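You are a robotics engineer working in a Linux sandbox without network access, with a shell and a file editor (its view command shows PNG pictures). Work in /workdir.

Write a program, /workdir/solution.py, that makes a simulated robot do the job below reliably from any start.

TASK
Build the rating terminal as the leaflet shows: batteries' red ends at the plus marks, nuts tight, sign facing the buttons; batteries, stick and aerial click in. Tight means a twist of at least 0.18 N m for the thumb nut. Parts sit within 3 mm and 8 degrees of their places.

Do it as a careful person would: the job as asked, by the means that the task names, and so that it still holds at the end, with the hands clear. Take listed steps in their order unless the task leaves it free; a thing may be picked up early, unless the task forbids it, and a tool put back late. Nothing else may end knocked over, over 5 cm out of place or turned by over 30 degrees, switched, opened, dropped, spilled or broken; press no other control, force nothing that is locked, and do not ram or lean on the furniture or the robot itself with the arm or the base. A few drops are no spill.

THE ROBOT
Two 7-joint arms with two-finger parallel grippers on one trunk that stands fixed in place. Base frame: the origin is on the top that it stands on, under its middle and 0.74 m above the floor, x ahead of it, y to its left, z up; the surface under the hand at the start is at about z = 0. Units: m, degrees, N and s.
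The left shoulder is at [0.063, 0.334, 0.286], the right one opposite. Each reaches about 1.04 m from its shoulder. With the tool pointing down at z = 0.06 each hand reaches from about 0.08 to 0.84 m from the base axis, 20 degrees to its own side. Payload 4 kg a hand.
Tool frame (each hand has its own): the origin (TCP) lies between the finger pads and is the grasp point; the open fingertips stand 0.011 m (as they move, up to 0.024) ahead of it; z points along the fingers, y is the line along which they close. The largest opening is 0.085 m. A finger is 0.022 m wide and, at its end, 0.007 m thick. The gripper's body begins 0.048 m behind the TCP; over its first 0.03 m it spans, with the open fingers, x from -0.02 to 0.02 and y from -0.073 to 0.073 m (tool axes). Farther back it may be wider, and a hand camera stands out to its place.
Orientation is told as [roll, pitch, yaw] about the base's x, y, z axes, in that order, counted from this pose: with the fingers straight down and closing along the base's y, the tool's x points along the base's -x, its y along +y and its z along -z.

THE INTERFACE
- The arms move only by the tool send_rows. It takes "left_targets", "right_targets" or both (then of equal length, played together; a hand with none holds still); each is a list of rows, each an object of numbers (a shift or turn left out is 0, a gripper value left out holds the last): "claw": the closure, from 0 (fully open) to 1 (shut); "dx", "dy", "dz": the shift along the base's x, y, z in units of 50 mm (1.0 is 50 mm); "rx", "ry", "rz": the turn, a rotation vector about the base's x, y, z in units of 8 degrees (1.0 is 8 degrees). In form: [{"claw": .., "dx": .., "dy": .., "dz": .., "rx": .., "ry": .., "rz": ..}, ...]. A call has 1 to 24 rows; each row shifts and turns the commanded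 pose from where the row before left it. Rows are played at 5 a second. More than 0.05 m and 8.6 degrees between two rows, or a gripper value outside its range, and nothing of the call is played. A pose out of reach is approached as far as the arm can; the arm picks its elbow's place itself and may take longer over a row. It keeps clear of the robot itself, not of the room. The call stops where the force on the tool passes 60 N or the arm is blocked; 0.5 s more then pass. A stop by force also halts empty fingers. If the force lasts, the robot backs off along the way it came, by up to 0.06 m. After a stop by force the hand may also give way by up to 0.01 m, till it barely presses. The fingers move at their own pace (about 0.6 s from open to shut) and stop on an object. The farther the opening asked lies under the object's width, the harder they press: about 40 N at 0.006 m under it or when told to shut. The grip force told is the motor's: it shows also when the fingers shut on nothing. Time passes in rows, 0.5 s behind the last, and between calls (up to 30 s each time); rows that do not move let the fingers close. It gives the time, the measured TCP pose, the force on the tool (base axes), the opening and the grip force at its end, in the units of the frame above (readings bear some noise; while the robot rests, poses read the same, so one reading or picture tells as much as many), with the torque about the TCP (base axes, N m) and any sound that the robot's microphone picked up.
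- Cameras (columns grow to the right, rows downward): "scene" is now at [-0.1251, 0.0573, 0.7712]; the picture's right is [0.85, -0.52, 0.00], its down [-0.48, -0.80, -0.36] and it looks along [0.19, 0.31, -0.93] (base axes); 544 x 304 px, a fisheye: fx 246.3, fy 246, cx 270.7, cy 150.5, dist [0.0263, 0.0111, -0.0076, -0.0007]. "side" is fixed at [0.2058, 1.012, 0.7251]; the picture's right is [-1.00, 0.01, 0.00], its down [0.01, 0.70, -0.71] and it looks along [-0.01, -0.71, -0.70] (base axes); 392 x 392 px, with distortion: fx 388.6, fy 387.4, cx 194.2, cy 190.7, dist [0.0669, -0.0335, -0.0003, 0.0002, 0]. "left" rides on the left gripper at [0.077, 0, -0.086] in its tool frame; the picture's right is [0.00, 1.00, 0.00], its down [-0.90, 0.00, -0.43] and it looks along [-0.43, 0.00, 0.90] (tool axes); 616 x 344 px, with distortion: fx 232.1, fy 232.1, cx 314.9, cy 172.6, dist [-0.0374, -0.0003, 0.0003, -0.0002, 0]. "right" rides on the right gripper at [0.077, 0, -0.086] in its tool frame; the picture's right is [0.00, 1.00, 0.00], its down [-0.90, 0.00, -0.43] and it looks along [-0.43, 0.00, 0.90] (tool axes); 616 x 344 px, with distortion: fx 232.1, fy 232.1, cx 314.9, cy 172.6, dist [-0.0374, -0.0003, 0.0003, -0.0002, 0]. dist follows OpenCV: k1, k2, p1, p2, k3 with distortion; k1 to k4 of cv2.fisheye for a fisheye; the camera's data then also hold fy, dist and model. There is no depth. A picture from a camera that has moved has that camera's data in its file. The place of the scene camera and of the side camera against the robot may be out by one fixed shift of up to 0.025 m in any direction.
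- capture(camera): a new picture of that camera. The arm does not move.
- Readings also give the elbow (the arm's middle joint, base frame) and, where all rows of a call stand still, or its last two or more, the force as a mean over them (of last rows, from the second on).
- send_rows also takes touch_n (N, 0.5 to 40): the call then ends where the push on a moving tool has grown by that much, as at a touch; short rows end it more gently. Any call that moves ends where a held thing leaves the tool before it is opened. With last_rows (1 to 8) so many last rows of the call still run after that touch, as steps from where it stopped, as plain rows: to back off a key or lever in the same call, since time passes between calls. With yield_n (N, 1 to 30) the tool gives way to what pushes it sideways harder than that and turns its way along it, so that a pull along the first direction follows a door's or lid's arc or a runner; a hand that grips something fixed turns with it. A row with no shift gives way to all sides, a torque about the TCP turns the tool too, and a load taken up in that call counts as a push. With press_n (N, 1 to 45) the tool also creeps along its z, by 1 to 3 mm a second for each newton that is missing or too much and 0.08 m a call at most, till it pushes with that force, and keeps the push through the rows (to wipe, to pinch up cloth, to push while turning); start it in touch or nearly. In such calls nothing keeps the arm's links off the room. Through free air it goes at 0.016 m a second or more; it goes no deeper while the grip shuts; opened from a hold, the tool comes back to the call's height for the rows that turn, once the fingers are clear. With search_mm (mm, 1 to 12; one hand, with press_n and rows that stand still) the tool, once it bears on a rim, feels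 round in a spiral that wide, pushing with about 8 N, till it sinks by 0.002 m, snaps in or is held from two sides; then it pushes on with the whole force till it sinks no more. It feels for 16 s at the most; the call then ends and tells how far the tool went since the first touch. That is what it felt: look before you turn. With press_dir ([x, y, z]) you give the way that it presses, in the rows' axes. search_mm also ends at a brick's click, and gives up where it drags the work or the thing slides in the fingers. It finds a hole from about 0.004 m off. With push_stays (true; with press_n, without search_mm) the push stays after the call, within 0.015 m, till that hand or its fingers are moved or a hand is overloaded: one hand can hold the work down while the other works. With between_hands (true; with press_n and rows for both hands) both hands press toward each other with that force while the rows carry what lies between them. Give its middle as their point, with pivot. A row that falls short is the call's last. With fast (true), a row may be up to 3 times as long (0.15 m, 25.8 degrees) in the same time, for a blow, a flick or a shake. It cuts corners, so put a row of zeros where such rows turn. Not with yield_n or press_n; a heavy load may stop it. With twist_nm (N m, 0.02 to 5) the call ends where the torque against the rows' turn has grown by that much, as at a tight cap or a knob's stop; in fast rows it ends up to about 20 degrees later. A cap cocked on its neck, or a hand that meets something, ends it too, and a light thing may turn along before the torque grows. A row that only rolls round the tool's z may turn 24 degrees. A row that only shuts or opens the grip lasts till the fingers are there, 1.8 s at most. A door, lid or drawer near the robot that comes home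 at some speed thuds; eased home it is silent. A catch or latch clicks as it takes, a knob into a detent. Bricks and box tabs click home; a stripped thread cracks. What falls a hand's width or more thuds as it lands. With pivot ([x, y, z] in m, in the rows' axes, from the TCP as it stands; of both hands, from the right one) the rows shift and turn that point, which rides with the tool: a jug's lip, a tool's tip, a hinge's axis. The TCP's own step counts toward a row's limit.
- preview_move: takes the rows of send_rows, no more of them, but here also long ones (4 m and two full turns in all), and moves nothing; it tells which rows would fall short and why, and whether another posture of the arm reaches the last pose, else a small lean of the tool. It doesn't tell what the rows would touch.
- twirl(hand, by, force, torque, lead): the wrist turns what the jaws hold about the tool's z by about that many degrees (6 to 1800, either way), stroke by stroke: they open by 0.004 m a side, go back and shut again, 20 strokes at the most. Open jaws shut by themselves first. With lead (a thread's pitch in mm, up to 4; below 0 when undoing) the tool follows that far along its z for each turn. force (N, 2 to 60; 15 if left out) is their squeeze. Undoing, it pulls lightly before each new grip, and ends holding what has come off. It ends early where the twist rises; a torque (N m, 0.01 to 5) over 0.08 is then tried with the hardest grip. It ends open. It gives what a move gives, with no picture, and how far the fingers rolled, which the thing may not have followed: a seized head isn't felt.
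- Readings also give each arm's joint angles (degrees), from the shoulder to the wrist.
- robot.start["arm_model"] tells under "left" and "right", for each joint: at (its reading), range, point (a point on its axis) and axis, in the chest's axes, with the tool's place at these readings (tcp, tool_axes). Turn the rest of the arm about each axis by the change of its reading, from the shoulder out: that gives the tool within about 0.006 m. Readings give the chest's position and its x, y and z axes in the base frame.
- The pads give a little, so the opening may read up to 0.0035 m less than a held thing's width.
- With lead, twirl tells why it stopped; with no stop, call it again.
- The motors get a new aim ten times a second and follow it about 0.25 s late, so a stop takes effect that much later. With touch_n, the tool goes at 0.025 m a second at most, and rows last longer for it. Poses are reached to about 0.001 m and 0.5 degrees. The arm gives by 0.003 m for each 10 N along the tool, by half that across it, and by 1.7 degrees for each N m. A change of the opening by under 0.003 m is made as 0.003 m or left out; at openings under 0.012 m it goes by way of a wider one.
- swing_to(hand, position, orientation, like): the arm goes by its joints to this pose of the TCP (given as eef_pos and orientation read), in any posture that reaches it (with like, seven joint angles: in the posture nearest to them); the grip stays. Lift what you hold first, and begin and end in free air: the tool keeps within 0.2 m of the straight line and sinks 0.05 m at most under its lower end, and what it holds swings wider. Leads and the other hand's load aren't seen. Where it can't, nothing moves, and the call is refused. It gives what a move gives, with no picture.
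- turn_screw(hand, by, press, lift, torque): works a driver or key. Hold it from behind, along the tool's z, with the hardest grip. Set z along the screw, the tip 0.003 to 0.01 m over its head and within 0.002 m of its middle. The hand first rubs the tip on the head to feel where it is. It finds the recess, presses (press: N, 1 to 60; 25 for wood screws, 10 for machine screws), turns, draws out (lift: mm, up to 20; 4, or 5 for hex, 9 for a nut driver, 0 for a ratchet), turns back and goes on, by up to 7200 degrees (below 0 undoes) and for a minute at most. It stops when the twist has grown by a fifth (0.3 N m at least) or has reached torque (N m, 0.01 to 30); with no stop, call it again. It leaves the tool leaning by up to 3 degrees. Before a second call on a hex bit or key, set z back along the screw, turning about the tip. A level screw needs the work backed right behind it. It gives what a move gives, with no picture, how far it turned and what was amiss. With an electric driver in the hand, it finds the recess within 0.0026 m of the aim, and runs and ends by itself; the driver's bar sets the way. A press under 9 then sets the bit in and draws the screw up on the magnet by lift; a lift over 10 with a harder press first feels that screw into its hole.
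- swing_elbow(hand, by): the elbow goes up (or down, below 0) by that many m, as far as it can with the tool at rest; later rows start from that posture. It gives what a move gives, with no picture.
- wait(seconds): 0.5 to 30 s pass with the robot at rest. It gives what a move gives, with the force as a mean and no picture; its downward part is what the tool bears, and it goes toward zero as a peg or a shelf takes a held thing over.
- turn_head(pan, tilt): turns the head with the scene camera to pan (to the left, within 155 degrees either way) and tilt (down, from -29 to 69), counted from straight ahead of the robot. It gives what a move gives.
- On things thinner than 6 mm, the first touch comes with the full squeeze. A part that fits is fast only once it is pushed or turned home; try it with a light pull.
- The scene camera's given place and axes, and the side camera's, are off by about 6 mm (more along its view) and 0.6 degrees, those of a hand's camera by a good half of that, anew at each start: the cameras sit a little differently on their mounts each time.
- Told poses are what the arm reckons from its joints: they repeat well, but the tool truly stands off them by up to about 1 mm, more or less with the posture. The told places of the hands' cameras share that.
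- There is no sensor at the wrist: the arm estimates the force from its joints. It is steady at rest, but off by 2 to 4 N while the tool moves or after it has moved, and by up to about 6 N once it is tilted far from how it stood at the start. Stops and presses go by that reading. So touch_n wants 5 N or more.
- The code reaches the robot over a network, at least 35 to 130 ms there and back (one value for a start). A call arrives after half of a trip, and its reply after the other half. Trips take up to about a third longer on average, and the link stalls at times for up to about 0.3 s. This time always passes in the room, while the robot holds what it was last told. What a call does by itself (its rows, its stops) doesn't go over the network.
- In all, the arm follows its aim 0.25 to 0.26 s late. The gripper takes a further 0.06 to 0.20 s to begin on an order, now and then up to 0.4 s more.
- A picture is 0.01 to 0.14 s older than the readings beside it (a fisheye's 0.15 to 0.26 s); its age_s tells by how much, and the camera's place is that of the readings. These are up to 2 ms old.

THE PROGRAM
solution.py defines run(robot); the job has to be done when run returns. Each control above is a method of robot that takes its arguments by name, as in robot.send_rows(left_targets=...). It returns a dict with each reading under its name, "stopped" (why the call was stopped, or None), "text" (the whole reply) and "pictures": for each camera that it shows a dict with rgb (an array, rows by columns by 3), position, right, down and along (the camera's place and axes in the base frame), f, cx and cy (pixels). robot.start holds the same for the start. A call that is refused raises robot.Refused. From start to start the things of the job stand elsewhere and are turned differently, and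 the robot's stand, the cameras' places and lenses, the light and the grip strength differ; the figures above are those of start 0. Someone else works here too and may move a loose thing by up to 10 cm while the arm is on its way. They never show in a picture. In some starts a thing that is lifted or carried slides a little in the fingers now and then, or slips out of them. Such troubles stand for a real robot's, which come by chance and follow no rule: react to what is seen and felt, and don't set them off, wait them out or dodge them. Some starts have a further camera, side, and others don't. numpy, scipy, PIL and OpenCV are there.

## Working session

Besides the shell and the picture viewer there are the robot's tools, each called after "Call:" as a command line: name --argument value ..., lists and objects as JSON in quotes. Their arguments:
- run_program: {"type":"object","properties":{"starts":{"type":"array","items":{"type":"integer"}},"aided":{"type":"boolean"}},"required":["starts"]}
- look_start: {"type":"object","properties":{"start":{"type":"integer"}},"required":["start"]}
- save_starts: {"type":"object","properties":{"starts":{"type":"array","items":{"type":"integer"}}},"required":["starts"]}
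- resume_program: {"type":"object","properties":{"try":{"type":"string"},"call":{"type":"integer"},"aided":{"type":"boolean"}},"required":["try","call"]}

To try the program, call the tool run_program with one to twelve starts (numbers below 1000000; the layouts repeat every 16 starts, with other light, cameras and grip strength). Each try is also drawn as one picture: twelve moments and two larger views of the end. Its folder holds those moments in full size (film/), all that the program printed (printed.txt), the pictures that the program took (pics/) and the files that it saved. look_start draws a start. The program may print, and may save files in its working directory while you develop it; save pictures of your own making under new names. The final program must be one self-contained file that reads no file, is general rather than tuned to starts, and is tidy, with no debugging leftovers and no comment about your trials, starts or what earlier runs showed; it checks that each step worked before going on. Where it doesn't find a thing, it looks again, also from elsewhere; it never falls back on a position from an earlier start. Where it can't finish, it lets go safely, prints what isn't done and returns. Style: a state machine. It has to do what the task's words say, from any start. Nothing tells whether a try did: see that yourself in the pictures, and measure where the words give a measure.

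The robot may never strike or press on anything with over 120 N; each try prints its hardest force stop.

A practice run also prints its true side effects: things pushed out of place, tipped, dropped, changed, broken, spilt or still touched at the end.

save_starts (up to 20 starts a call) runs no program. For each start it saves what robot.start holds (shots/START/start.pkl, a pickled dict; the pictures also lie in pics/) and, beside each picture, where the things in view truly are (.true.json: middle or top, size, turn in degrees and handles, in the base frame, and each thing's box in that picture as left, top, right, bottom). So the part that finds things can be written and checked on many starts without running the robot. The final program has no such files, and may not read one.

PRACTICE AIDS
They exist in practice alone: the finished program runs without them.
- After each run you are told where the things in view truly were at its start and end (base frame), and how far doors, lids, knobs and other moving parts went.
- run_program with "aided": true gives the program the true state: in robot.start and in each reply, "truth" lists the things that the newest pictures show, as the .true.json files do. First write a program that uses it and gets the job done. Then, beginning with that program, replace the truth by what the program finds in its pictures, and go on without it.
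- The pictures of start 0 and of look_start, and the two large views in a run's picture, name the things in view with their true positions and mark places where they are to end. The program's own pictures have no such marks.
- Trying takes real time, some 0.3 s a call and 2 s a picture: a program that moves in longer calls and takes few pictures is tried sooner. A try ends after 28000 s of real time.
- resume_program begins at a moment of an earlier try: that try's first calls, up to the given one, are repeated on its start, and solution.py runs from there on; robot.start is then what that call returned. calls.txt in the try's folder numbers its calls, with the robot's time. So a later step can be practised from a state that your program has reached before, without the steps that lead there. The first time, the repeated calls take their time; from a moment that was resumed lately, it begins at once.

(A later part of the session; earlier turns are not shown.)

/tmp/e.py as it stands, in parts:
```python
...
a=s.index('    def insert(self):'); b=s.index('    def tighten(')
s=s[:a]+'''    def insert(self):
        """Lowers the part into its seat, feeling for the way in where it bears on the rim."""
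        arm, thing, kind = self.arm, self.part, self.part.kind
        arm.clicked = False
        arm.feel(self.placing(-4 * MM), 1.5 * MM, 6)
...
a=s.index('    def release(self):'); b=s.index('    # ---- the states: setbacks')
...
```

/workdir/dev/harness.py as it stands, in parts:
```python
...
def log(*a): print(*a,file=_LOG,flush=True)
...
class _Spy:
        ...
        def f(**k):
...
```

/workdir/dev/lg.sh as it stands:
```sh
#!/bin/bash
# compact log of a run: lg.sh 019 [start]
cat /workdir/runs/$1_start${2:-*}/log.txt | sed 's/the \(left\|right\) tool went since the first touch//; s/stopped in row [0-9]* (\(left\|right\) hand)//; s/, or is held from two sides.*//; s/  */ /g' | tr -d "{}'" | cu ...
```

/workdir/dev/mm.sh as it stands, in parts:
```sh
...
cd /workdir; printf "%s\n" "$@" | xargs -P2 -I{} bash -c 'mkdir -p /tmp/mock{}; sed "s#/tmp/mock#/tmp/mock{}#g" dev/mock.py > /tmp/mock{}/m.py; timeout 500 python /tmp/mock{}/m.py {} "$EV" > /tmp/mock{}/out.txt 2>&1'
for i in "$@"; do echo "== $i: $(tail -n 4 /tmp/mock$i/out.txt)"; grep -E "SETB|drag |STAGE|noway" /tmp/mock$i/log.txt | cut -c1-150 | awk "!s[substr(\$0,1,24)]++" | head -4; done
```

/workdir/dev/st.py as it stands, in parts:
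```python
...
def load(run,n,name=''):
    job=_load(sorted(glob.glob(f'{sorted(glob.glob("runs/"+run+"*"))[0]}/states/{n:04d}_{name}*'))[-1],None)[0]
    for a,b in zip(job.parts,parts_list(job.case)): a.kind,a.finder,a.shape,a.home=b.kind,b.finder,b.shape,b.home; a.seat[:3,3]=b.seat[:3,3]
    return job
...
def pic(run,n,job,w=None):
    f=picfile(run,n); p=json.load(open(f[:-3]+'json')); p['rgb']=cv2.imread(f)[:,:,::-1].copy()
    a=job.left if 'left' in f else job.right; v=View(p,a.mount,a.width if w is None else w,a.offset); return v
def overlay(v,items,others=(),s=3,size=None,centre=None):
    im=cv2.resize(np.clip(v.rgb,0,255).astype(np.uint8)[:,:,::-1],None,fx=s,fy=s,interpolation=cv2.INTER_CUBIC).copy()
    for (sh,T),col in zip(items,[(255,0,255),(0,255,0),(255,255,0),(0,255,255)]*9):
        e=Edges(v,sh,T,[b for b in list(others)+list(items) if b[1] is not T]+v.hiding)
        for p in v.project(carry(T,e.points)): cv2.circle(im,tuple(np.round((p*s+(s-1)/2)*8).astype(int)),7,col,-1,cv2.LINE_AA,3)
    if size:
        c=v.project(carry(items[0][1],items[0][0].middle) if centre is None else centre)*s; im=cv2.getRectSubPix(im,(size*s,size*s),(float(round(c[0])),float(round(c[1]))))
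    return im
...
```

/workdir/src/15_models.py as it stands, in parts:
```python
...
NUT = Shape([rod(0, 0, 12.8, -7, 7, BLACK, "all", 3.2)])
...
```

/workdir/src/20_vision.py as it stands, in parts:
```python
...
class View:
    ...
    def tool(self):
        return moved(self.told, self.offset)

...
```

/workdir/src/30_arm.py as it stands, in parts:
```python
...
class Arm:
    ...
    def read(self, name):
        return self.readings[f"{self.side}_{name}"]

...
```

Call:
run_program --starts '[1,2,3,4,5,6,7,8]' --aided true

```text
start 1: the program ran to its end; ended at 602 s after 466 calls; force stops 0; side effects: none; picture: runs/030_start1/film.png
truly, at the start (base frame, m): terminal case middle [0.245, 0.266, 0.022], turned -88.0 degrees; switch board middle [0.308, 0.558, 0.02], turned -116.0 degrees; face plate middle [0.203, 0.642, 0.024], turned -112.0 degrees; one-star button middle [0.083, -0.002, 0.015], turned 107.0 degrees; two-star button middle [0.226, 0.083, 0.02], turned -93.0 degrees; three-star button middle [0.101, -0.161, 0.015], turned -85.0 degrees; four-star button middle [0.224, 0.033, 0.02], turned -93.0 degrees; five-star button middle [0.222, -0.017, 0.02], turned -93.0 degrees; counter sign middle [0.386, -0.024, 0.05], turned -93.0 degrees; battery middle [0.122, 0.116, 0.007], turned -52.0 degrees; battery middle [0.455, -0.046, 0.007], turned 30.0 degrees; battery middle [0.345, 0.069, 0.019], turned -97.0 degrees; thumb nut middle [0.296, 0.056, 0.019], turned -142.0 degrees; thumb nut middle [0.232, -0.11, 0.019], turned -101.0 degrees; memory stick middle [0.381, 0.066, 0.025], turned -93.0 degrees; aerial middle [0.372, -0.114, 0.052], turned -93.0 degrees
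truly, at the end (base frame, m): terminal case middle [0.245, 0.266, 0.022], turned -88.0 degrees; switch board middle [0.211, 0.265, 0.018], turned 92.0 degrees; face plate middle [0.203, 0.642, 0.024], turned -112.0 degrees; one-star button middle [0.207, 0.349, 0.032], turned 65.0 degrees; two-star button middle [0.209, 0.307, 0.032], turned -90.0 degrees; three-star button middle [0.21, 0.265, 0.032], turned -54.0 degrees; four-star button middle [0.212, 0.224, 0.032], turned -75.0 degrees; five-star button middle [0.221, -0.017, 0.02], turned -93.0 degrees; counter sign middle [0.386, -0.024, 0.05], turned -93.0 degrees; battery middle [0.283, 0.201, 0.02], turned -90.0 degrees; battery middle [0.278, 0.335, 0.019], turned -88.0 degrees; battery middle [0.281, 0.268, 0.019], turned -88.0 degrees; thumb nut middle [0.296, 0.056, 0.019], turned -142.0 degrees; thumb nut middle [0.232, -0.11, 0.019], turned -101.0 degrees; memory stick middle [0.38, 0.066, 0.025], turned -93.0 degrees; aerial middle [0.372, -0.113, 0.052], turned -93.0 degrees
Not done: green button, face plate, thumb nut, thumb nut, memory stick, aerial, sign (no grasp takes the green button further).
fitted 8 time 601.8

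start 2: the program ran to its end; ended at 881 s after 685 calls; force stops 0; side effects: none; picture: runs/030_start2/film.png
truly, at the start (base frame, m): terminal case middle [0.253, 0.193, 0.022], turned 11.0 degrees; switch board middle [0.356, 0.427, 0.02], turned -75.0 degrees; face plate middle [0.227, 0.464, 0.023], turned 107.0 degrees; one-star button middle [0.169, -0.078, 0.015], turned 69.0 degrees; two-star button middle [0.236, -0.061, 0.02], turned -90.0 degrees; three-star button middle [0.196, -0.251, 0.015], turned 166.0 degrees; four-star button middle [0.236, -0.111, 0.02], turned -90.0 degrees; five-star button middle [0.236, -0.161, 0.02], turned -90.0 degrees; counter sign middle [0.401, -0.16, 0.05], turned -90.0 degrees; battery middle [0.128, -0.029, 0.007], turned 24.0 degrees; battery middle [0.117, -0.225, 0.007], turned 34.0 degrees; battery middle [0.353, -0.317, 0.007], turned -18.0 degrees; thumb nut middle [0.344, -0.116, 0.019], turned -90.0 degrees; thumb nut middle [0.305, -0.231, 0.019], turned 25.0 degrees; memory stick middle [0.391, -0.071, 0.025], turned -90.0 degrees; aerial middle [0.391, -0.251, 0.052], turned -90.0 degrees
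truly, at the end (base frame, m): terminal case middle [0.255, 0.19, 0.022], turned 13.0 degrees; switch board middle [0.262, 0.156, 0.018], turned -167.0 degrees; face plate middle [0.255, 0.19, 0.04], turned 12.0 degrees; one-star button middle [0.18, 0.138, 0.032], turned 51.0 degrees; two-star button middle [0.221, 0.147, 0.032], turned -88.0 degrees; three-star button middle [0.262, 0.157, 0.032], turned 159.0 degrees; four-star button middle [0.303, 0.166, 0.032], turned -21.0 degrees; five-star button middle [0.344, 0.175, 0.032], turned -43.0 degrees; counter sign middle [0.401, -0.16, 0.05], turned -90.0 degrees; battery middle [0.182, 0.21, 0.019], turned 12.0 degrees; battery middle [0.247, 0.225, 0.019], turned 12.0 degrees; battery middle [0.312, 0.24, 0.019], turned 12.0 degrees; thumb nut middle [0.344, -0.116, 0.019], turned -90.0 degrees; thumb nut middle [0.305, -0.231, 0.019], turned 25.0 degrees; memory stick middle [0.391, -0.07, 0.025], turned -90.0 degrees; aerial middle [0.391, -0.25, 0.052], turned -90.0 degrees
Not done: face plate, thumb nut, thumb nut, memory stick, aerial, sign (the case was not found).
fitted 9 time 880.8

start 3: the program ran to its end; ended at 1144 s after 612 calls; force stops 0; side effects: none; picture: runs/030_start3/film.png
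truly, at the start (base frame, m): terminal case middle [0.242, 0.405, 0.022], turned -100.0 degrees; switch board middle [0.396, 0.703, 0.02], turned -89.0 degrees; face plate middle [0.209, 0.75, 0.025], turned -172.0 degrees; one-star button middle [0.215, 0.025, 0.02], turned -90.0 degrees; two-star button middle [0.107, 0.253, 0.015], turned 16.0 degrees; three-star button middle [0.088, -0.053, 0.015], turned -139.0 degrees; four-star button middle [0.215, 0.125, 0.02], turned -90.0 degrees; five-star button middle [0.025, 0.151, 0.015], turned 33.0 degrees; counter sign middle [0.38, 0.075, 0.05], turned -90.0 degrees; battery middle [0.412, 0.267, 0.007], turned -107.0 degrees; battery middle [0.368, 0.337, 0.007], turned -83.0 degrees; battery middle [0.452, 0.032, 0.007], turned -25.0 degrees; thumb nut middle [0.323, 0.12, 0.019], turned -90.0 degrees; thumb nut middle [0.326, -0.021, 0.019], turned -106.0 degrees; memory stick middle [0.37, 0.165, 0.025], turned -90.0 degrees; aerial middle [0.37, -0.015, 0.052], turned -90.0 degrees
truly, at the end (base frame, m): terminal case middle [0.243, 0.403, 0.022], turned -99.0 degrees; switch board middle [0.21, 0.408, 0.018], turned -99.0 degrees; face plate middle [0.243, 0.403, 0.04], turned -99.0 degrees; one-star button middle [0.223, 0.491, 0.032], turned 21.0 degrees; two-star button middle [0.217, 0.45, 0.032], turned -22.0 degrees; three-star button middle [0.21, 0.408, 0.032], turned -13.0 degrees; four-star button middle [0.204, 0.367, 0.032], turned -114.0 degrees; five-star button middle [0.197, 0.326, 0.032], turned 25.0 degrees; counter sign middle [0.287, 0.395, 0.073], turned -99.0 degrees; battery middle [0.279, 0.397, 0.019], turned -100.0 degrees; battery middle [0.289, 0.463, 0.019], turned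 -100.0 degrees; battery middle [0.268, 0.331, 0.019], turned -100.0 degrees; thumb nut middle [0.261, 0.286, 0.041], turned -99.0 degrees; thumb nut middle [0.296, 0.509, 0.041], turned -99.0 degrees; memory stick middle [0.299, 0.462, 0.06], turned -101.0 degrees; aerial middle [0.278, 0.329, 0.078], turned -39.0 degrees
The terminal is built.
fitted 15 time 1144.4

start 4: the program ran to its end; ended at 1141 s after 758 calls; force stops 0; side effects: none; picture: runs/030_start4/film.png
truly, at the start (base frame, m): terminal case middle [0.305, 0.256, 0.022], turned -91.0 degrees; switch board middle [0.361, 0.526, 0.02], turned -87.0 degrees; face plate middle [0.206, 0.604, 0.022], turned 115.0 degrees; one-star button middle [0.042, 0.072, 0.015], turned -179.0 degrees; two-star button middle [0.105, 0.058, 0.015], turned -18.0 degrees; three-star button middle [0.131, -0.147, 0.015], turned 149.0 degrees; four-star button middle [0.215, 0.025, 0.02], turned -90.0 degrees; five-star button middle [0.215, -0.025, 0.02], turned -90.0 degrees; counter sign middle [0.38, -0.025, 0.05], turned -90.0 degrees; battery middle [0.129, 0.229, 0.007], turned 129.0 degrees; battery middle [0.321, -0.211, 0.007], turned 94.0 degrees; battery middle [0.275, 0.052, 0.019], turned 173.0 degrees; thumb nut middle [0.334, 0.05, 0.019], turned 5.0 degrees; thumb nut middle [0.333, -0.108, 0.019], turned 16.0 degrees; memory stick middle [0.37, 0.065, 0.025], turned -90.0 degrees; aerial middle [0.37, -0.115, 0.052], turned -90.0 degrees
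truly, at the end (base frame, m): terminal case middle [0.273, 0.301, 0.022], turned -35.0 degrees; switch board middle [0.253, 0.273, 0.018], turned -35.0 degrees; face plate middle [0.272, 0.301, 0.04], turned -35.0 degrees; one-star button middle [0.184, 0.321, 0.032], turned -24.0 degrees; two-star button middle [0.219, 0.297, 0.032], turned 23.0 degrees; three-star button middle [0.253, 0.273, 0.032], turned -142.0 degrees; four-star button middle [0.288, 0.249, 0.032], turned -21.0 degrees; five-star button middle [0.322, 0.226, 0.032], turned -24.0 degrees; counter sign middle [0.38, -0.025, 0.05], turned -90.0 degrees; battery middle [0.348, 0.292, 0.019], turned -34.0 degrees; battery middle [0.238, 0.368, 0.019], turned -33.0 degrees; battery middle [0.293, 0.33, 0.019], turned -33.0 degrees; thumb nut middle [0.386, 0.266, 0.047], turned 45.0 degrees; thumb nut middle [0.2, 0.395, 0.041], turned 54.0 degrees; memory stick middle [0.37, 0.065, 0.025], turned -90.0 degrees; aerial middle [0.37, -0.115, 0.052], turned -90.0 degrees
Not done: thumb nut, memory stick, aerial, sign (stopped in row 1 (left hand): the held thing left the tool; the commanded pose is now the measured one).
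fitted 11 time 1141.3

start 5: the program ran to its end; ended at 1095 s after 815 calls; force stops 0; side effects: none; picture: runs/030_start5/film.png
truly, at the start (base frame, m): terminal case middle [0.32, 0.218, 0.022], turned 73.0 degrees; switch board middle [0.348, 0.581, 0.02], turned -76.0 degrees; face plate middle [0.224, 0.551, 0.024], turned -76.0 degrees; one-star button middle [0.215, -0.125, 0.02], turned -90.0 degrees; two-star button middle [0.121, 0.106, 0.015], turned 30.0 degrees; three-star button middle [0.287, -0.288, 0.015], turned -73.0 degrees; four-star button middle [0.173, -0.033, 0.015], turned 96.0 degrees; five-star button middle [0.126, -0.088, 0.015], turned 70.0 degrees; counter sign middle [0.38, -0.075, 0.05], turned -90.0 degrees; battery middle [0.123, -0.212, 0.007], turned 158.0 degrees; battery middle [0.302, 0.021, 0.019], turned 41.0 degrees; battery middle [0.455, -0.143, 0.007], turned 129.0 degrees; thumb nut middle [0.346, -0.056, 0.019], turned 29.0 degrees; thumb nut middle [0.291, -0.222, 0.007], turned -170.0 degrees; memory stick middle [0.37, 0.015, 0.025], turned -90.0 degrees; aerial middle [0.37, -0.165, 0.052], turned -90.0 degrees
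truly, at the end (base frame, m): terminal case middle [0.318, 0.218, 0.022], turned 73.0 degrees; switch board middle [0.351, 0.207, 0.018], turned -107.0 degrees; face plate middle [0.319, 0.219, 0.04], turned 73.0 degrees; one-star button middle [0.326, 0.127, 0.032], turned -48.0 degrees; two-star button middle [0.339, 0.168, 0.032], turned 170.0 degrees; three-star button middle [0.351, 0.208, 0.032], turned 30.0 degrees; four-star button middle [0.364, 0.248, 0.032], turned 40.0 degrees; five-star button middle [0.377, 0.288, 0.032], turned -171.0 degrees; counter sign middle [0.38, -0.075, 0.05], turned -90.0 degrees; battery middle [0.284, 0.229, 0.019], turned 73.0 degrees; battery middle [0.264, 0.165, 0.019], turned 72.0 degrees; battery middle [0.304, 0.292, 0.019], turned 73.0 degrees; thumb nut middle [0.346, -0.056, 0.019], turned 29.0 degrees; thumb nut middle [0.054, -0.025, 0.012], turned 50.0 degrees; memory stick middle [0.37, 0.015, 0.025], turned -90.0 degrees; aerial middle [0.37, -0.165, 0.052], turned -90.0 degrees
Not done: thumb nut, thumb nut, memory stick, aerial, sign (no grasp takes the thumb nut further).
fitted 10 time 1095.4

start 6: the program ran to its end; ended at 1745 s after 1142 calls; force stops 1, the hardest at 60 N; side effects: none; picture: runs/030_start6/film.png
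truly, at the start (base frame, m): terminal case middle [0.302, 0.067, 0.022], turned 101.0 degrees; switch board middle [0.449, 0.421, 0.02], turned -79.0 degrees; face plate middle [0.267, 0.409, 0.024], turned 180.0 degrees; one-star button middle [0.215, -0.275, 0.02], turned -90.0 degrees; two-star button middle [0.137, 0.014, 0.015], turned -168.0 degrees; three-star button middle [0.046, -0.171, 0.015], turned 70.0 degrees; four-star button middle [0.176, -0.173, 0.015], turned -146.0 degrees; five-star button middle [0.107, -0.162, 0.015], turned -179.0 degrees; counter sign middle [0.38, -0.225, 0.05], turned -90.0 degrees; battery middle [0.3, -0.217, 0.019], turned 179.0 degrees; battery middle [0.316, -0.394, 0.007], turned 1.0 degrees; battery middle [0.444, -0.234, 0.007], turned -124.0 degrees; thumb nut middle [0.271, -0.12, 0.019], turned -106.0 degrees; thumb nut middle [0.315, -0.279, 0.019], turned 136.0 degrees; memory stick middle [0.37, -0.135, 0.025], turned -90.0 degrees; aerial middle [0.37, -0.315, 0.052], turned -90.0 degrees
truly, at the end (base frame, m): terminal case middle [0.301, 0.066, 0.022], turned 100.0 degrees; switch board middle [0.334, 0.072, 0.018], turned -80.0 degrees; face plate middle [0.301, 0.067, 0.04], turned 100.0 degrees; one-star button middle [0.349, -0.01, 0.032], turned 166.0 degrees; two-star button middle [0.342, 0.031, 0.032], turned 172.0 degrees; three-star button middle [0.334, 0.073, 0.032], turned 113.0 degrees; four-star button middle [0.328, 0.114, 0.032], turned -1.0 degrees; five-star button middle [0.32, 0.155, 0.032], turned -125.0 degrees; counter sign middle [0.373, -0.505, 0.05], turned -122.0 degrees; battery middle [0.265, 0.06, 0.019], turned 101.0 degrees; battery middle [0.277, -0.006, 0.019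], turned 99.0 degrees; battery middle [0.254, 0.126, 0.02], turned 99.0 degrees; thumb nut middle [0.335, -0.351, 0.019], turned -136.0 degrees; thumb nut middle [0.285, -0.051, 0.041], turned 140.0 degrees; memory stick middle [0.412, -0.423, 0.025], turned -122.0 degrees; aerial middle [0.315, -0.576, 0.052], turned -107.0 degrees
Not done: thumb nut, memory stick, aerial, sign (the right arm fell short).
fitted 11 time 1745.1

start 7: the program ran to its end; ended at 1847 s after 1229 calls; force stops 0; side effects: none; picture: runs/030_start7/film.png
truly, at the start (base frame, m): terminal case middle [0.275, 0.289, 0.022], turned 0.0 degrees; switch board middle [0.325, 0.546, 0.02], turned -112.0 degrees; face plate middle [0.208, 0.594, 0.024], turned -112.0 degrees; one-star button middle [0.102, -0.066, 0.015], turned -143.0 degrees; two-star button middle [0.267, 0.084, 0.015], turned 73.0 degrees; three-star button middle [0.091, -0.162, 0.015], turned -67.0 degrees; four-star button middle [0.054, 0.119, 0.015], turned 106.0 degrees; five-star button middle [0.221, -0.054, 0.02], turned -91.0 degrees; counter sign middle [0.386, -0.055, 0.05], turned -91.0 degrees; battery middle [0.236, -0.201, 0.007], turned -6.0 degrees; battery middle [0.455, -0.134, 0.007], turned 93.0 degrees; battery middle [0.481, -0.064, 0.007], turned 105.0 degrees; thumb nut middle [0.33, -0.01, 0.019], turned -91.0 degrees; thumb nut middle [0.356, -0.092, 0.019], turned -15.0 degrees; memory stick middle [0.377, 0.035, 0.025], turned -91.0 degrees; aerial middle [0.376, -0.145, 0.052], turned -91.0 degrees
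truly, at the end (base frame, m): terminal case middle [0.317, 0.26, 0.022], turned -22.0 degrees; switch board middle [0.305, 0.229, 0.018], turned 158.0 degrees; face plate middle [0.318, 0.26, 0.04], turned -23.0 degrees; one-star button middle [0.227, 0.26, 0.032], turned -180.0 degrees; two-star button middle [0.266, 0.245, 0.032], turned 5.0 degrees; three-star button middle [0.305, 0.229, 0.032], turned -44.0 degrees; four-star button middle [0.343, 0.213, 0.032], turned 34.0 degrees; five-star button middle [0.382, 0.197, 0.032], turned -67.0 degrees; counter sign middle [0.389, -0.049, 0.05], turned -89.0 degrees; battery middle [0.269, 0.319, 0.019], turned -21.0 degrees; battery middle [0.331, 0.293, 0.02], turned -23.0 degrees; battery middle [0.393, 0.268, 0.019], turned -23.0 degrees; thumb nut middle [0.435, 0.25, 0.041], turned -59.0 degrees; thumb nut middle [0.226, 0.336, 0.041], turned 80.0 degrees; memory stick middle [0.273, 0.328, 0.06], turned 158.0 degrees; aerial middle [0.397, 0.276, 0.078], turned 21.0 degrees
Not done: sign (the sign was not found).
fitted 14 time 1846.7

start 8: the program ran to its end; ended at 681 s after 543 calls; force stops 0; side effects: none; picture: runs/030_start8/film.png
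truly, at the start (base frame, m): terminal case middle [0.245, 0.167, 0.022], turned -94.0 degrees; switch board middle [0.347, 0.507, 0.02], turned -86.0 degrees; face plate middle [0.173, 0.565, 0.023], turned 121.0 degrees; one-star button middle [0.202, -0.243, 0.015], turned 13.0 degrees; two-star button middle [0.102, -0.009, 0.015], turned 130.0 degrees; three-star button middle [0.354, -0.305, 0.015], turned -130.0 degrees; four-star button middle [0.23, -0.077, 0.02], turned -86.0 degrees; five-star button middle [0.07, -0.111, 0.015], turned -94.0 degrees; counter sign middle [0.398, -0.116, 0.05], turned -86.0 degrees; battery middle [0.245, -0.017, 0.019], turned -172.0 degrees; battery middle [0.124, 0.037, 0.007], turned 24.0 degrees; battery middle [0.466, -0.184, 0.007], turned -101.0 degrees; thumb nut middle [0.338, -0.075, 0.019], turned -86.0 degrees; thumb nut middle [0.37, -0.156, 0.019], turned -164.0 degrees; memory stick middle [0.382, -0.027, 0.025], turned -86.0 degrees; aerial middle [0.394, -0.207, 0.052], turned -86.0 degrees
truly, at the end (base frame, m): terminal case middle [0.244, 0.167, 0.022], turned -94.0 degrees; switch board middle [0.211, 0.17, 0.018], turned -94.0 degrees; face plate middle [0.244, 0.167, 0.04], turned -94.0 degrees; one-star button middle [0.217, 0.254, 0.032], turned -14.0 degrees; two-star button middle [0.214, 0.212, 0.032], turned -173.0 degrees; three-star button middle [0.211, 0.17, 0.032], turned -60.0 degrees; four-star button middle [0.208, 0.128, 0.032], turned -77.0 degrees; five-star button middle [0.205, 0.086, 0.032], turned -63.0 degrees; counter sign middle [0.398, -0.116, 0.05], turned -86.0 degrees; battery middle [0.285, 0.232, 0.019], turned -93.0 degrees; battery middle [0.28, 0.165, 0.019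], turned -93.0 degrees; battery middle [0.276, 0.098, 0.019], turned -93.0 degrees; thumb nut middle [0.338, -0.075, 0.019], turned -86.0 degrees; thumb nut middle [0.37, -0.156, 0.019], turned -164.0 degrees; memory stick middle [0.382, -0.027, 0.025], turned -86.0 degrees; aerial middle [0.395, -0.207, 0.052], turned -86.0 degrees
Not done: face plate, thumb nut, thumb nut, memory stick, aerial, sign (the case was not found).
fitted 9 time 680.8
```

```bash
cd /workdir; for s in 1 2 3 4 5 6 7 8; do echo "== $s"; grep -E "^     (left|right) \[" runs/030_start$s/log.txt; grep -n -E "SETB|drag |STAGE" runs/030_start$s/log.txt | cut -c1-130 | awk '{k=$0; sub(/^[0-9]+:/,"",k); k=substr(k,1,45); if(!(k in c)){o[++n]=k; f[k]=$0}; c[k]++} END{for(i=1;i<=n;i++)print c[o[i]]"x "f[o[i]]}'; done > /tmp/o.txt; cat > dev/sb.sh <<'E'
#!/bin/bash
# setbacks of a run: sb.sh NNN
cd /workdir; for d in $(ls -dv runs/$1_start*); do echo "== $d"; grep -n -E "SETB|drag |STAGE" $d/log.txt | cut -c1-${W:-130} | awk '{k=$0; sub(/^[0-9]+:/,"",k); k=substr(k,1,45); if(!(k in c)){o[++n]=k; f[k]=$0}; c[k]++} END{for(i=1;i<=n;i++)print c[o[i]]"x "f[o[i]]}'; done
E
chmod +x dev/sb.sh; cat /tmp/o.txt
```

```text
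== 1
     left [-0.65  0.53 -2.38] [ 0.24 -0.04  0.44] [ 0.    0.   -0.26]
     right [ 2.   -4.29 -7.97] [-0.39  0.01  0.04] [-0.77  0.   -1.35]
1x 108:  !! SETBACK the switch board is not in the hand
1x 119:  !! SETBACK stopped in row 9 (left hand): the held thing left the tool; the commanded pose is now the measured one
11x 201:  !! SETBACK no grasp takes the green button further
== 2
     left [-0.9  -0.18  3.99] [-0.3   0.5   0.13] [ 0.    0.   -0.23]
     right [1.79 0.22 7.92] [-0.23  0.07 -0.27] [ 0.76 -1.27 -0.94]
1x 107:  !! SETBACK stopped in row 1 (left hand): the held thing left the tool; the commanded pose is now the measured one
1x 141:  !! SETBACK the red button did not go in
1x 237:  !! SETBACK the orange button was not found
3x 281:  !! SETBACK the face plate is not in its place
1x 334:     move right STAGE [251.61 187.47  30.  ] cost 1.1 tilt 4,0 open 30,30 [  0.6   56.02 -60.25]
1x 348:  !! SETBACK the case is not where it was
7x 351:  !! SETBACK the case was not found
== 3
     left [ 3.43 -2.04  3.07] [ 0.05  0.25 -0.21] [ 0.    0.   -0.57]
     right [0.16 1.78 5.47] [-0.14 -0.12  0.17] [ 0.87 -0.57 -0.85]
1x 250:  !! SETBACK the thumb nut did not go in
== 4
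     left [-2.08 -2.74  0.07] [-0.25 -0.08 -0.14] [ 0.    0.   -1.33]
     right [-0.55  0.54 -2.03] [ 0.04  0.39 -0.64] [ 0.21  0.68 -1.15]
3x 231:  !! SETBACK the face plate is not in its place
1x 287:  !! SETBACK no grasp takes the face plate further
2x 320:  !! SETBACK the thumb nut did not go in
1x 358:  !! SETBACK the case is not where it was
8x 363:  !! SETBACK the case was not found
1x 396:  !! SETBACK stopped in row 1 (left hand): the held thing left the tool; the commanded pose is now the measured one
== 5
     left [ 3.22 -4.19 -7.53] [ 0.13 -0.03  0.05] [ 0.    0.   -0.56]
     right [ 3.33 -3.75  6.15] [ 0.31  0.43 -0.03] [ 0.25  0.4  -1.24]
1x 132:  !! SETBACK the orange button is not in the hand
3x 153:  !! SETBACK the orange button did not go in
1x 246:  !! SETBACK the teal button is not in its place
2x 289:  !! SETBACK the teal button was not found
1x 315:  !! SETBACK no grasp takes the teal button further
1x 345:  !! SETBACK stopped in row 8 (left hand): the held thing left the tool; the commanded pose is now the measured one
3x 379:  !! SETBACK the thumb nut did not go in
8x 405:  !! SETBACK no grasp takes the thumb nut further
== 6
     left [ 0.73  1.92 -0.09] [-0.08  0.14 -0.25] [ 0.    0.   -1.04]
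     right [ 1.61 -0.95 -8.96] [ 0.02  0.04 -0.13] [ 0.92 -0.01  0.79]
1x 15:  !! SETBACK the tray was not found
10x 90:  !! SETBACK the fingers met something on the way to the battery
1x 126:  !! SETBACK the left arm has no way there
1x 210:  !! SETBACK the red button is not in its place
3x 226:  !! SETBACK the red button did not go in
1x 263:     move left STAGE [192.89 -72.56  18.24] cost 7.4 tilt 45,38 open 46,46 [ 0.43 47.81 28.95]
3x 393:     move right STAGE [312. 268.   7.] cost 5.7 tilt 45,45 open 38,38 [  0.6   59.21 124.73]
1x 399:     move right STAGE [312. 268.   7.] cost 6.3 tilt 45,45 open 38,38 [  0.54  45.66 129.74]
2x 411:     move right STAGE [312. 268.   7.] cost 11.9 tilt 45,45 open 38,38 [   0.49   35.03 -141.08]
10x 412:  !! SETBACK the right arm fell short
1x 419:  !! SETBACK stopped in row 3 (right hand): the force on the tool passed its limit at 60 N (the readings are from after the st
1x 432:     move left STAGE [312. 268.   7.] cost 27.5 tilt 45,45 open 38,38 [ 0.31 43.41 -3.56]
1x 439:  !! SETBACK the left arm fell short
1x 673:     move left STAGE [312. 268.   7.] cost 12.4 tilt 45,45 open 38,38 [ 0.31 43.67 -2.95]
== 7
     left [ 0.85  0.6  -8.02] [-0.12  0.17 -0.22] [ 0.    0.   -0.34]
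     right [-0.02  4.86  4.58] [-0.68 -0.45 -0.06] [ 0.93 -0.25  1.04]
1x 18:  !! SETBACK the case was not found
1x 68:  !! SETBACK the battery is not in the hand
1x 80:     move left STAGE [432. 136.   7.] cost 15.9 tilt 0,0 open 55,61 [ 0.42 28.45 57.54]
1x 85:  !! SETBACK stopped in row 5 (left hand): the held thing left the tool; the commanded pose is now the measured one
1x 251:     move left STAGE [252. 580.   0.] cost 0.1 tilt 0,0 open 30,30 [ 0.36 22.12 70.34]
1x 255:  !! SETBACK stopped in row 3 (left hand): the held thing left the tool; the commanded pose is now the measured one
1x 261:     move left STAGE [252. 592.   0.] cost 0.9 tilt 0,0 open 30,30 [ 0.37 23.26 69.13]
1x 293:     drag left [ 41.66 -30.48] -23.8 room -0.046 0.02
1x 303:  !! SETBACK the fingers met something on the way to the thumb nut
1x 318:  !! SETBACK the thumb nut did not go in
9x 379:  !! SETBACK no grasp takes the aerial further
11x 429:  !! SETBACK the sign was not found
== 8
     left [ 0.32  3.39 -5.99] [ 0.11 -0.02  0.19] [ 0.   0.  -0.5]
     right [-2.28  1.56 -2.51] [-0.35  0.   -0.39] [ 0.22  0.4  -1.08]
1x 239:  !! SETBACK the face plate is not in its place
1x 252:     move left STAGE [247.61 167.53  30.  ] cost 0.5 tilt 0,0 open 30,30 [  0.3   19.75 -58.23]
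1x 268:  !! SETBACK the case is not where it was
9x 271:  !! SETBACK the case was not found
```

```bash
cd /workdir; W=170 dev/lg.sh 030 8 | sed -n 222,275p | grep -v swing
```

```text
 fit#399 held q=0.88 d [-0. -0. -0.] [-0.1 0. 0. ]
 fit#406 held q=0.95 d [ 0. 0. -0.] [0. 0. 0.1]
 fit#406 guide q=0.94 d [-1.3 0.1 -0. ] [ 0. -0. 0.2]
 fit#408 held q=0.95 d [-0. 0. 0.] [0. 0. 0.]
 fit#408 guide q=0.84 d [-0.3 0. 0. ] [ 0. -0. -0.]
[409 t=516.0] insert short 21.2
 #410 520.0 l 17 touch_n: 6 z 61.7 F [0.1, -1.4, 0.3] w 0.0179 39.2 : TOUCH
[410 t=520.0] release short -0.2
 fit#413 guide q=0.66 d [ 2.6 -0.5 0. ] [-0. -0. 0.4]
 fit#413 seat q=0.98 d [-1.7 0.8 -0.3] [ 0.1 -0.2 -0.7]
 fit#421 guide q=0.66 d [ 0.4 0.2 -0.1] [-0.1 0.1 -0.4]
 fit#421 seat q=0.93 d [-2.5 0.8 0.1] [ 0.1 -0.2 -0.3]
 !! SETBACK the face plate is not in its place
[421 t=529.6] recover 
[421 t=529.6] approach face plate 
 fit#455 guide q=0.76 d [-0.8 2.2 -0.1] [-0. 0. -0.7]
 fit#455 seat q=0.95 d [-1.8 -1.7 -0.9] [-0.1 -0.2 0.5]
[455 t=575.5] pick [244.96 167.89 38.78] tip0 | face plate [-1. 0.1 1.2] t0 
 move left STAGE [247.61 167.53 30. ] cost 0.5 tilt 0,0 open 30,30 [ 0.3 19.75 -58.23]
 #463 591.3 l 1  z 61.4 F [1.1, -2.8, 0.0] w 0.0179 38.8
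 fit#464 held q=0.90 d [ 0.1 0.2 -0.2] [ 0.1 -0.3 -0.1]
 fit#467 held q=0.94 d [-0. -0. -0.1] [-0. 0. 0.]
 fit#472 held q=0.94 d [ 0. -0. -0.] [ 0. -0. -0.]
 fit#472 guide q=0.94 d [-2.1 0.1 -0. ] [ 0. -0. 0.7]
 fit#474 held q=0.94 d [ 0. -0. 0.] [-0. 0. -0.]
 fit#474 guide q=0.82 d [-0.4 0. 0. ] [-0. 0. -0.]
[475 t=599.6] insert short 21.0
 #476 601.7 l 17 touch_n: 6 z 75.4 F [1.6, -0.7, 0.7] w 0.0179 38.6 : TOUCH
[476 t=601.7] release short 13.9
 fit#479 guide q=0.73 d [ 0.4 -0. 0. ] [-0. -0. 0.]
 fit#479 seat q=0.98 d [-0. -2.9 -0.9] [ 0.1 -0.1 -0.4]
 fit#485 guide q=0.38 d [ 1.7 -0.5 -0. ] [-0. -0. 0.5]
 !! SETBACK the case is not where it was
[485 t=609.1] recover 
[485 t=609.1] find_case 
 !! SETBACK the case was not found
[491 t=617.9] recover 
[491 t=617.9] find_case 
 !! SETBACK the case was not found
[497 t=624.9] recover 
```

```bash
cd /workdir; W=150 dev/lg.sh 030 3 | sed -n 236,262p | grep -v swing; echo; W=150 dev/lg.sh 030 4 | sed -n 305,362p | grep -v swing
```

```text
[423 t=531.9] pick [327.36 -21.63 18.79] tip0 | thumb nut [-1.4 0.6 0.2] t0 
 move left seat cost 0.0 tilt 0,0 open 38,38 [ 0.31 20.87 -1.18]
 #429 538.1 l 1  z 39.1 F [2.0, 2.2, -2.2] w 0.0248 32.8
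 fit#430 held q=0.71 d [0.2 0.1 0. ] [-0. -0.1 0. ]
 fit#433 held q=0.46 d [-0.1 0. -0. ] [ 0. -0.2 0. ]
 fit#436 held q=0.66 d [-1.2 -0. -2.6] [ 0. -0.2 0. ]
 fit#436 guide q=0.93 d [ 0.4 2.1 -0.2] [-0. -0.1 0.4]
 fit#438 held q=0.59 d [-0.1 0. -0.3] [-0. -0.2 -0. ]
 fit#438 guide q=0.94 d [ 0.1 -0.1 -0. ] [-0.1 -0.1 0.3]
[439 t=548.3] insert short 13.2
 #440 549.5 l 12 touch_n: 6 z 71.4 F [2.7, 2.0, -3.0] w 0.0248 33.8 : TOUCH
 #441 557.9 l 3 press_n: 10, search_mm: 4 z 67.0 F [3.7, 2.0, -0.3] w 0.024 33.0 : [-0.0022, -0.0012, -0.0045] : it sank and bears again
 !! SETBACK the thumb nut did not go in
[441 t=557.9] recover 
 #442 559.5 r wait seconds: 1 z 330.0 F [-0.6, 2.2, -0.6] w 0.0404 0.0
 fit#444 held q=0.46 d [-0.3 -0. -0.8] [ 0. -0.3 0. ]
 fit#447 held q=0.51 d [-0. -0.1 -0.4] [ 0. -0.3 0.1]
 fit#447 guide q=0.96 d [-1. -0.3 0.1] [ 0. -0.2 0.3]
 fit#449 held q=0.80 d [1.7 0.1 3.7] [-0. -0. -0.]
 fit#449 guide q=0.94 d [-0.6 0.1 -0.1] [ 0. -0.1 -0.3]
 fit#451 held q=0.82 d [0. 0.1 0.1] [-0. -0.1 0. ]
 fit#451 guide q=0.91 d [ 0.1 -0. -0.2] [-0. -0.1 0. ]
[452 t=566.6] insert short 13.3
 #453 568.5 l 12 touch_n: 6 z 67.0 F [1.8, 3.1, -6.5] w 0.024 32.9 : TOUCH
[453 t=568.5] tighten short 6.3

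 fit#592 guide q=0.81 d [ 0.7 2.5 -0. ] [ 0. -0. 0.3]
 fit#592 seat q=0.94 d [-0.7 -2. -0. ] [-0.2 -0. -0. ]
[592 t=735.2] approach thumb nut 
[602 t=750.9] pick [ 334.19 -107.69 18.8 ] tip0 | thumb nut [-1.2 -0.3 0.2] t0 
 move left seat cost 0.0 tilt 0,0 open 38,38 [ 0.3 19.57 6.63]
 #608 757.2 l 1  z 39.6 F [-0.3, 1.1, -0.1] w 0.0258 37.7
 fit#609 held q=0.72 d [ 0.4 -0. 0. ] [ 0. -0.1 -0. ]
 fit#612 held q=0.62 d [0.1 0. 0.1] [-0. -0.3 0. ]
 fit#615 held q=0.61 d [-1.3 -0. -2.7] [ 0. -0.1 0. ]
 fit#615 guide q=0.90 d [-0.4 -1.4 -0. ] [ 0. -0.2 -0.1]
 fit#617 held q=0.56 d [-0.1 0. -0.1] [-0. -0.1 -0. ]
 fit#617 guide q=0.79 d [-0.1 -0.2 -0. ] [-0.1 -0.1 0.1]
[618 t=766.0] insert short 13.1
 #619 767.5 l 12 touch_n: 6 z 67.2 F [-1.1, 1.3, -0.6] w 0.0258 38.3 : TOUCH
 #620 784.7 l 3 press_n: 10, search_mm: 4 z 66.8 F [-7.3, -6.2, 9.7] w 0.0258 37.6 : [-0.0027, 0.0018, -0.0006]
 !! SETBACK the thumb nut did not go in
[621 t=785.4] recover 
 #622 787.0 r wait seconds: 1 z 330.5 F [-0.5, 1.6, -0.8] w 0.0304 0.2
 fit#624 held q=0.63 d [-0.3 0.1 -0.5] [ 0. 0.5 -0. ]
 fit#627 held q=0.52 d [-0.1 0. -0.3] [ 0. 0.3 -0. ]
 fit#627 guide q=0.56 d [ 4.8 0.1 -0.1] [ 0. -0.1 -0.7]
 fit#630 held q=0.67 d [ 1.8 -0.4 3.8] [ 0.2 0.7 -0.1]
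 fit#630 guide q=0.84 d [ 0.4 11.9 -0.3] [-0. 0. 0.]
 fit#633 held q=0.69 d [-0. -0. -0.] [ 0.1 0.1 -0. ]
 fit#633 guide q=0.86 d [-0.2 -0.1 -0.1] [-0. 0. -0.]
[634 t=799.2] insert short 12.8
 #635 801.2 l 12 touch_n: 6 z 67.9 F [-0.3, 0.9, -1.4] w 0.0258 37.6 : TOUCH
[635 t=801.2] tighten short 6.2
0.06 0.02 #638 twirl 900 z 0.0661 fingers rolled: 900.0 strokes: 6 [-49.4, 39.6, -57.9, 132.0, 58.1, 40.7, 144.3]
 #639 twirl 900 z 0.0641 fingers rolled: 750.0 strokes: 5 [-51.1, 41.6, -61.2, 133.3, 62.9, 42.3, 169.9]
 #640 twirl 618 z 0.062 fingers rolled: 541.0 strokes: 6 stopped: the twist at the wrist rose to the torque asked for [-22.4, 26.9, -18.5, 133.9, 26.2
[650 t=1003.7] approach thumb nut 
[657 t=1010.4] pick [334.72 50.05 18.38] tip0 | thumb nut [-0.7 -0. 0.6] t0 
 move left seat cost 0.0 tilt 0,0 open 38,38 [ 0.35 24.96 0.58]
 #663 1017.7 l 1  z 39.8 F [-0.4, 0.5, -1.2] w 0.0255 37.3
 fit#664 held q=0.68 d [ 0.2 -0.1 0. ] [ 0. -0.1 -0. ]
 fit#667 held q=0.63 d [-1.2 0.1 -2.5] [-0. -0.1 -0. ]
 fit#670 held q=0.59 d [-0.1 -0. -0.1] [-0. 0. 0.]
 fit#670 guide q=0.90 d [-0.1 -1.4 -0.1] [-0. -0.1 0.2]
 fit#672 held q=0.57 d [-0. 0. -0.] [-0. -0.3 -0. ]
 fit#672 guide q=0.90 d [-0. -0.1 -0. ] [-0. -0.1 0.1]
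[673 t=1024.8] insert short 12.5
 #674 1026.0 l 12 touch_n: 6 z 71.5 F [-0.1, 0.7, -0.2] w 0.0255 38.2 : TOUCH
 #675 1034.9 l 3 press_n: 10, search_mm: 4 z 67.5 F [-0.1, -0.5, -1.5] w 0.0247 37.9 : [-0.0018, 0.0012, -0.0042] : it sank and bears again
 !! SETBACK the thumb nut did not go in
[675 t=1034.9] recover 
 #676 1036.5 r wait seconds: 1 z 330.5 F [-0.1, 1.6, -0.9] w 0.0304 0.0
 fit#678 held q=0.60 d [-0. -0.1 0. ] [0. 0.1 0. ]
 fit#681 held q=0.82 d [1.7 0.1 3.5] [-0.1 0.3 0. ]
 fit#681 guide q=0.53 d [-1.8 0.8 0. ] [ 0. -0. -1.4]
 fit#685 held q=0.70 d [-0. -0. -0.1] [ 0. -0.1 -0. ]
 fit#685 guide q=0.36 d [1.3 2.5 0.1] [ 0. -0. -0.6]
 !! SETBACK the case is not where it was
 cpu 4
[685 t=1044.1] recover 
 #686 1047.6 r wait seconds: 1 z 330.5 F [-0.2, 1.4, -0.8] w 0.0304 0.0
[687 t=1049.7] find_case 
```

```bash
cd /workdir; ls runs/030_start3/states | sed -n 50,75p | tr '\n' ' '; cat > /tmp/a.py <<'E'
exec(open('/workdir/dev/st.py').read())
ims=[]
for run,n0,ns in(('030_start3',452,(430,433,436,438,449)),('030_start4',634,(609,612,615,617,630))):
    job=load(run,n0,'insert')
    for n in ns:
        v=pic(run,n,job); ims.append(overlay(v,[(NUT,v.tool@job.held)],s=4,size=90))
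cv2.imwrite('/tmp/a.png',np.vstack([np.hstack(ims[:5]),np.hstack(ims[5:])]))
E
python /tmp/a.py
```

```text
0379_choose.pkl 0379_inspect.pkl 0387_choose.pkl 0394_pick.pkl 0406_align.pkl 0410_insert.pkl 0411_release.pkl 0414_choose.pkl 0423_pick.pkl 0435_align.pkl 0439_insert.pkl 0441_recover.pkl 0446_align.pkl 0452_insert.pkl 0453_tighten.pkl 0464_choose.pkl 0471_pick.pkl 0483_align.pkl 0487_insert.pkl 0488_tighten.pkl 0503_choose.pkl 0510_pick.pkl 0522_align.pkl 0526_insert.pkl 0530_release.pkl 0533_choose.pkl 
```

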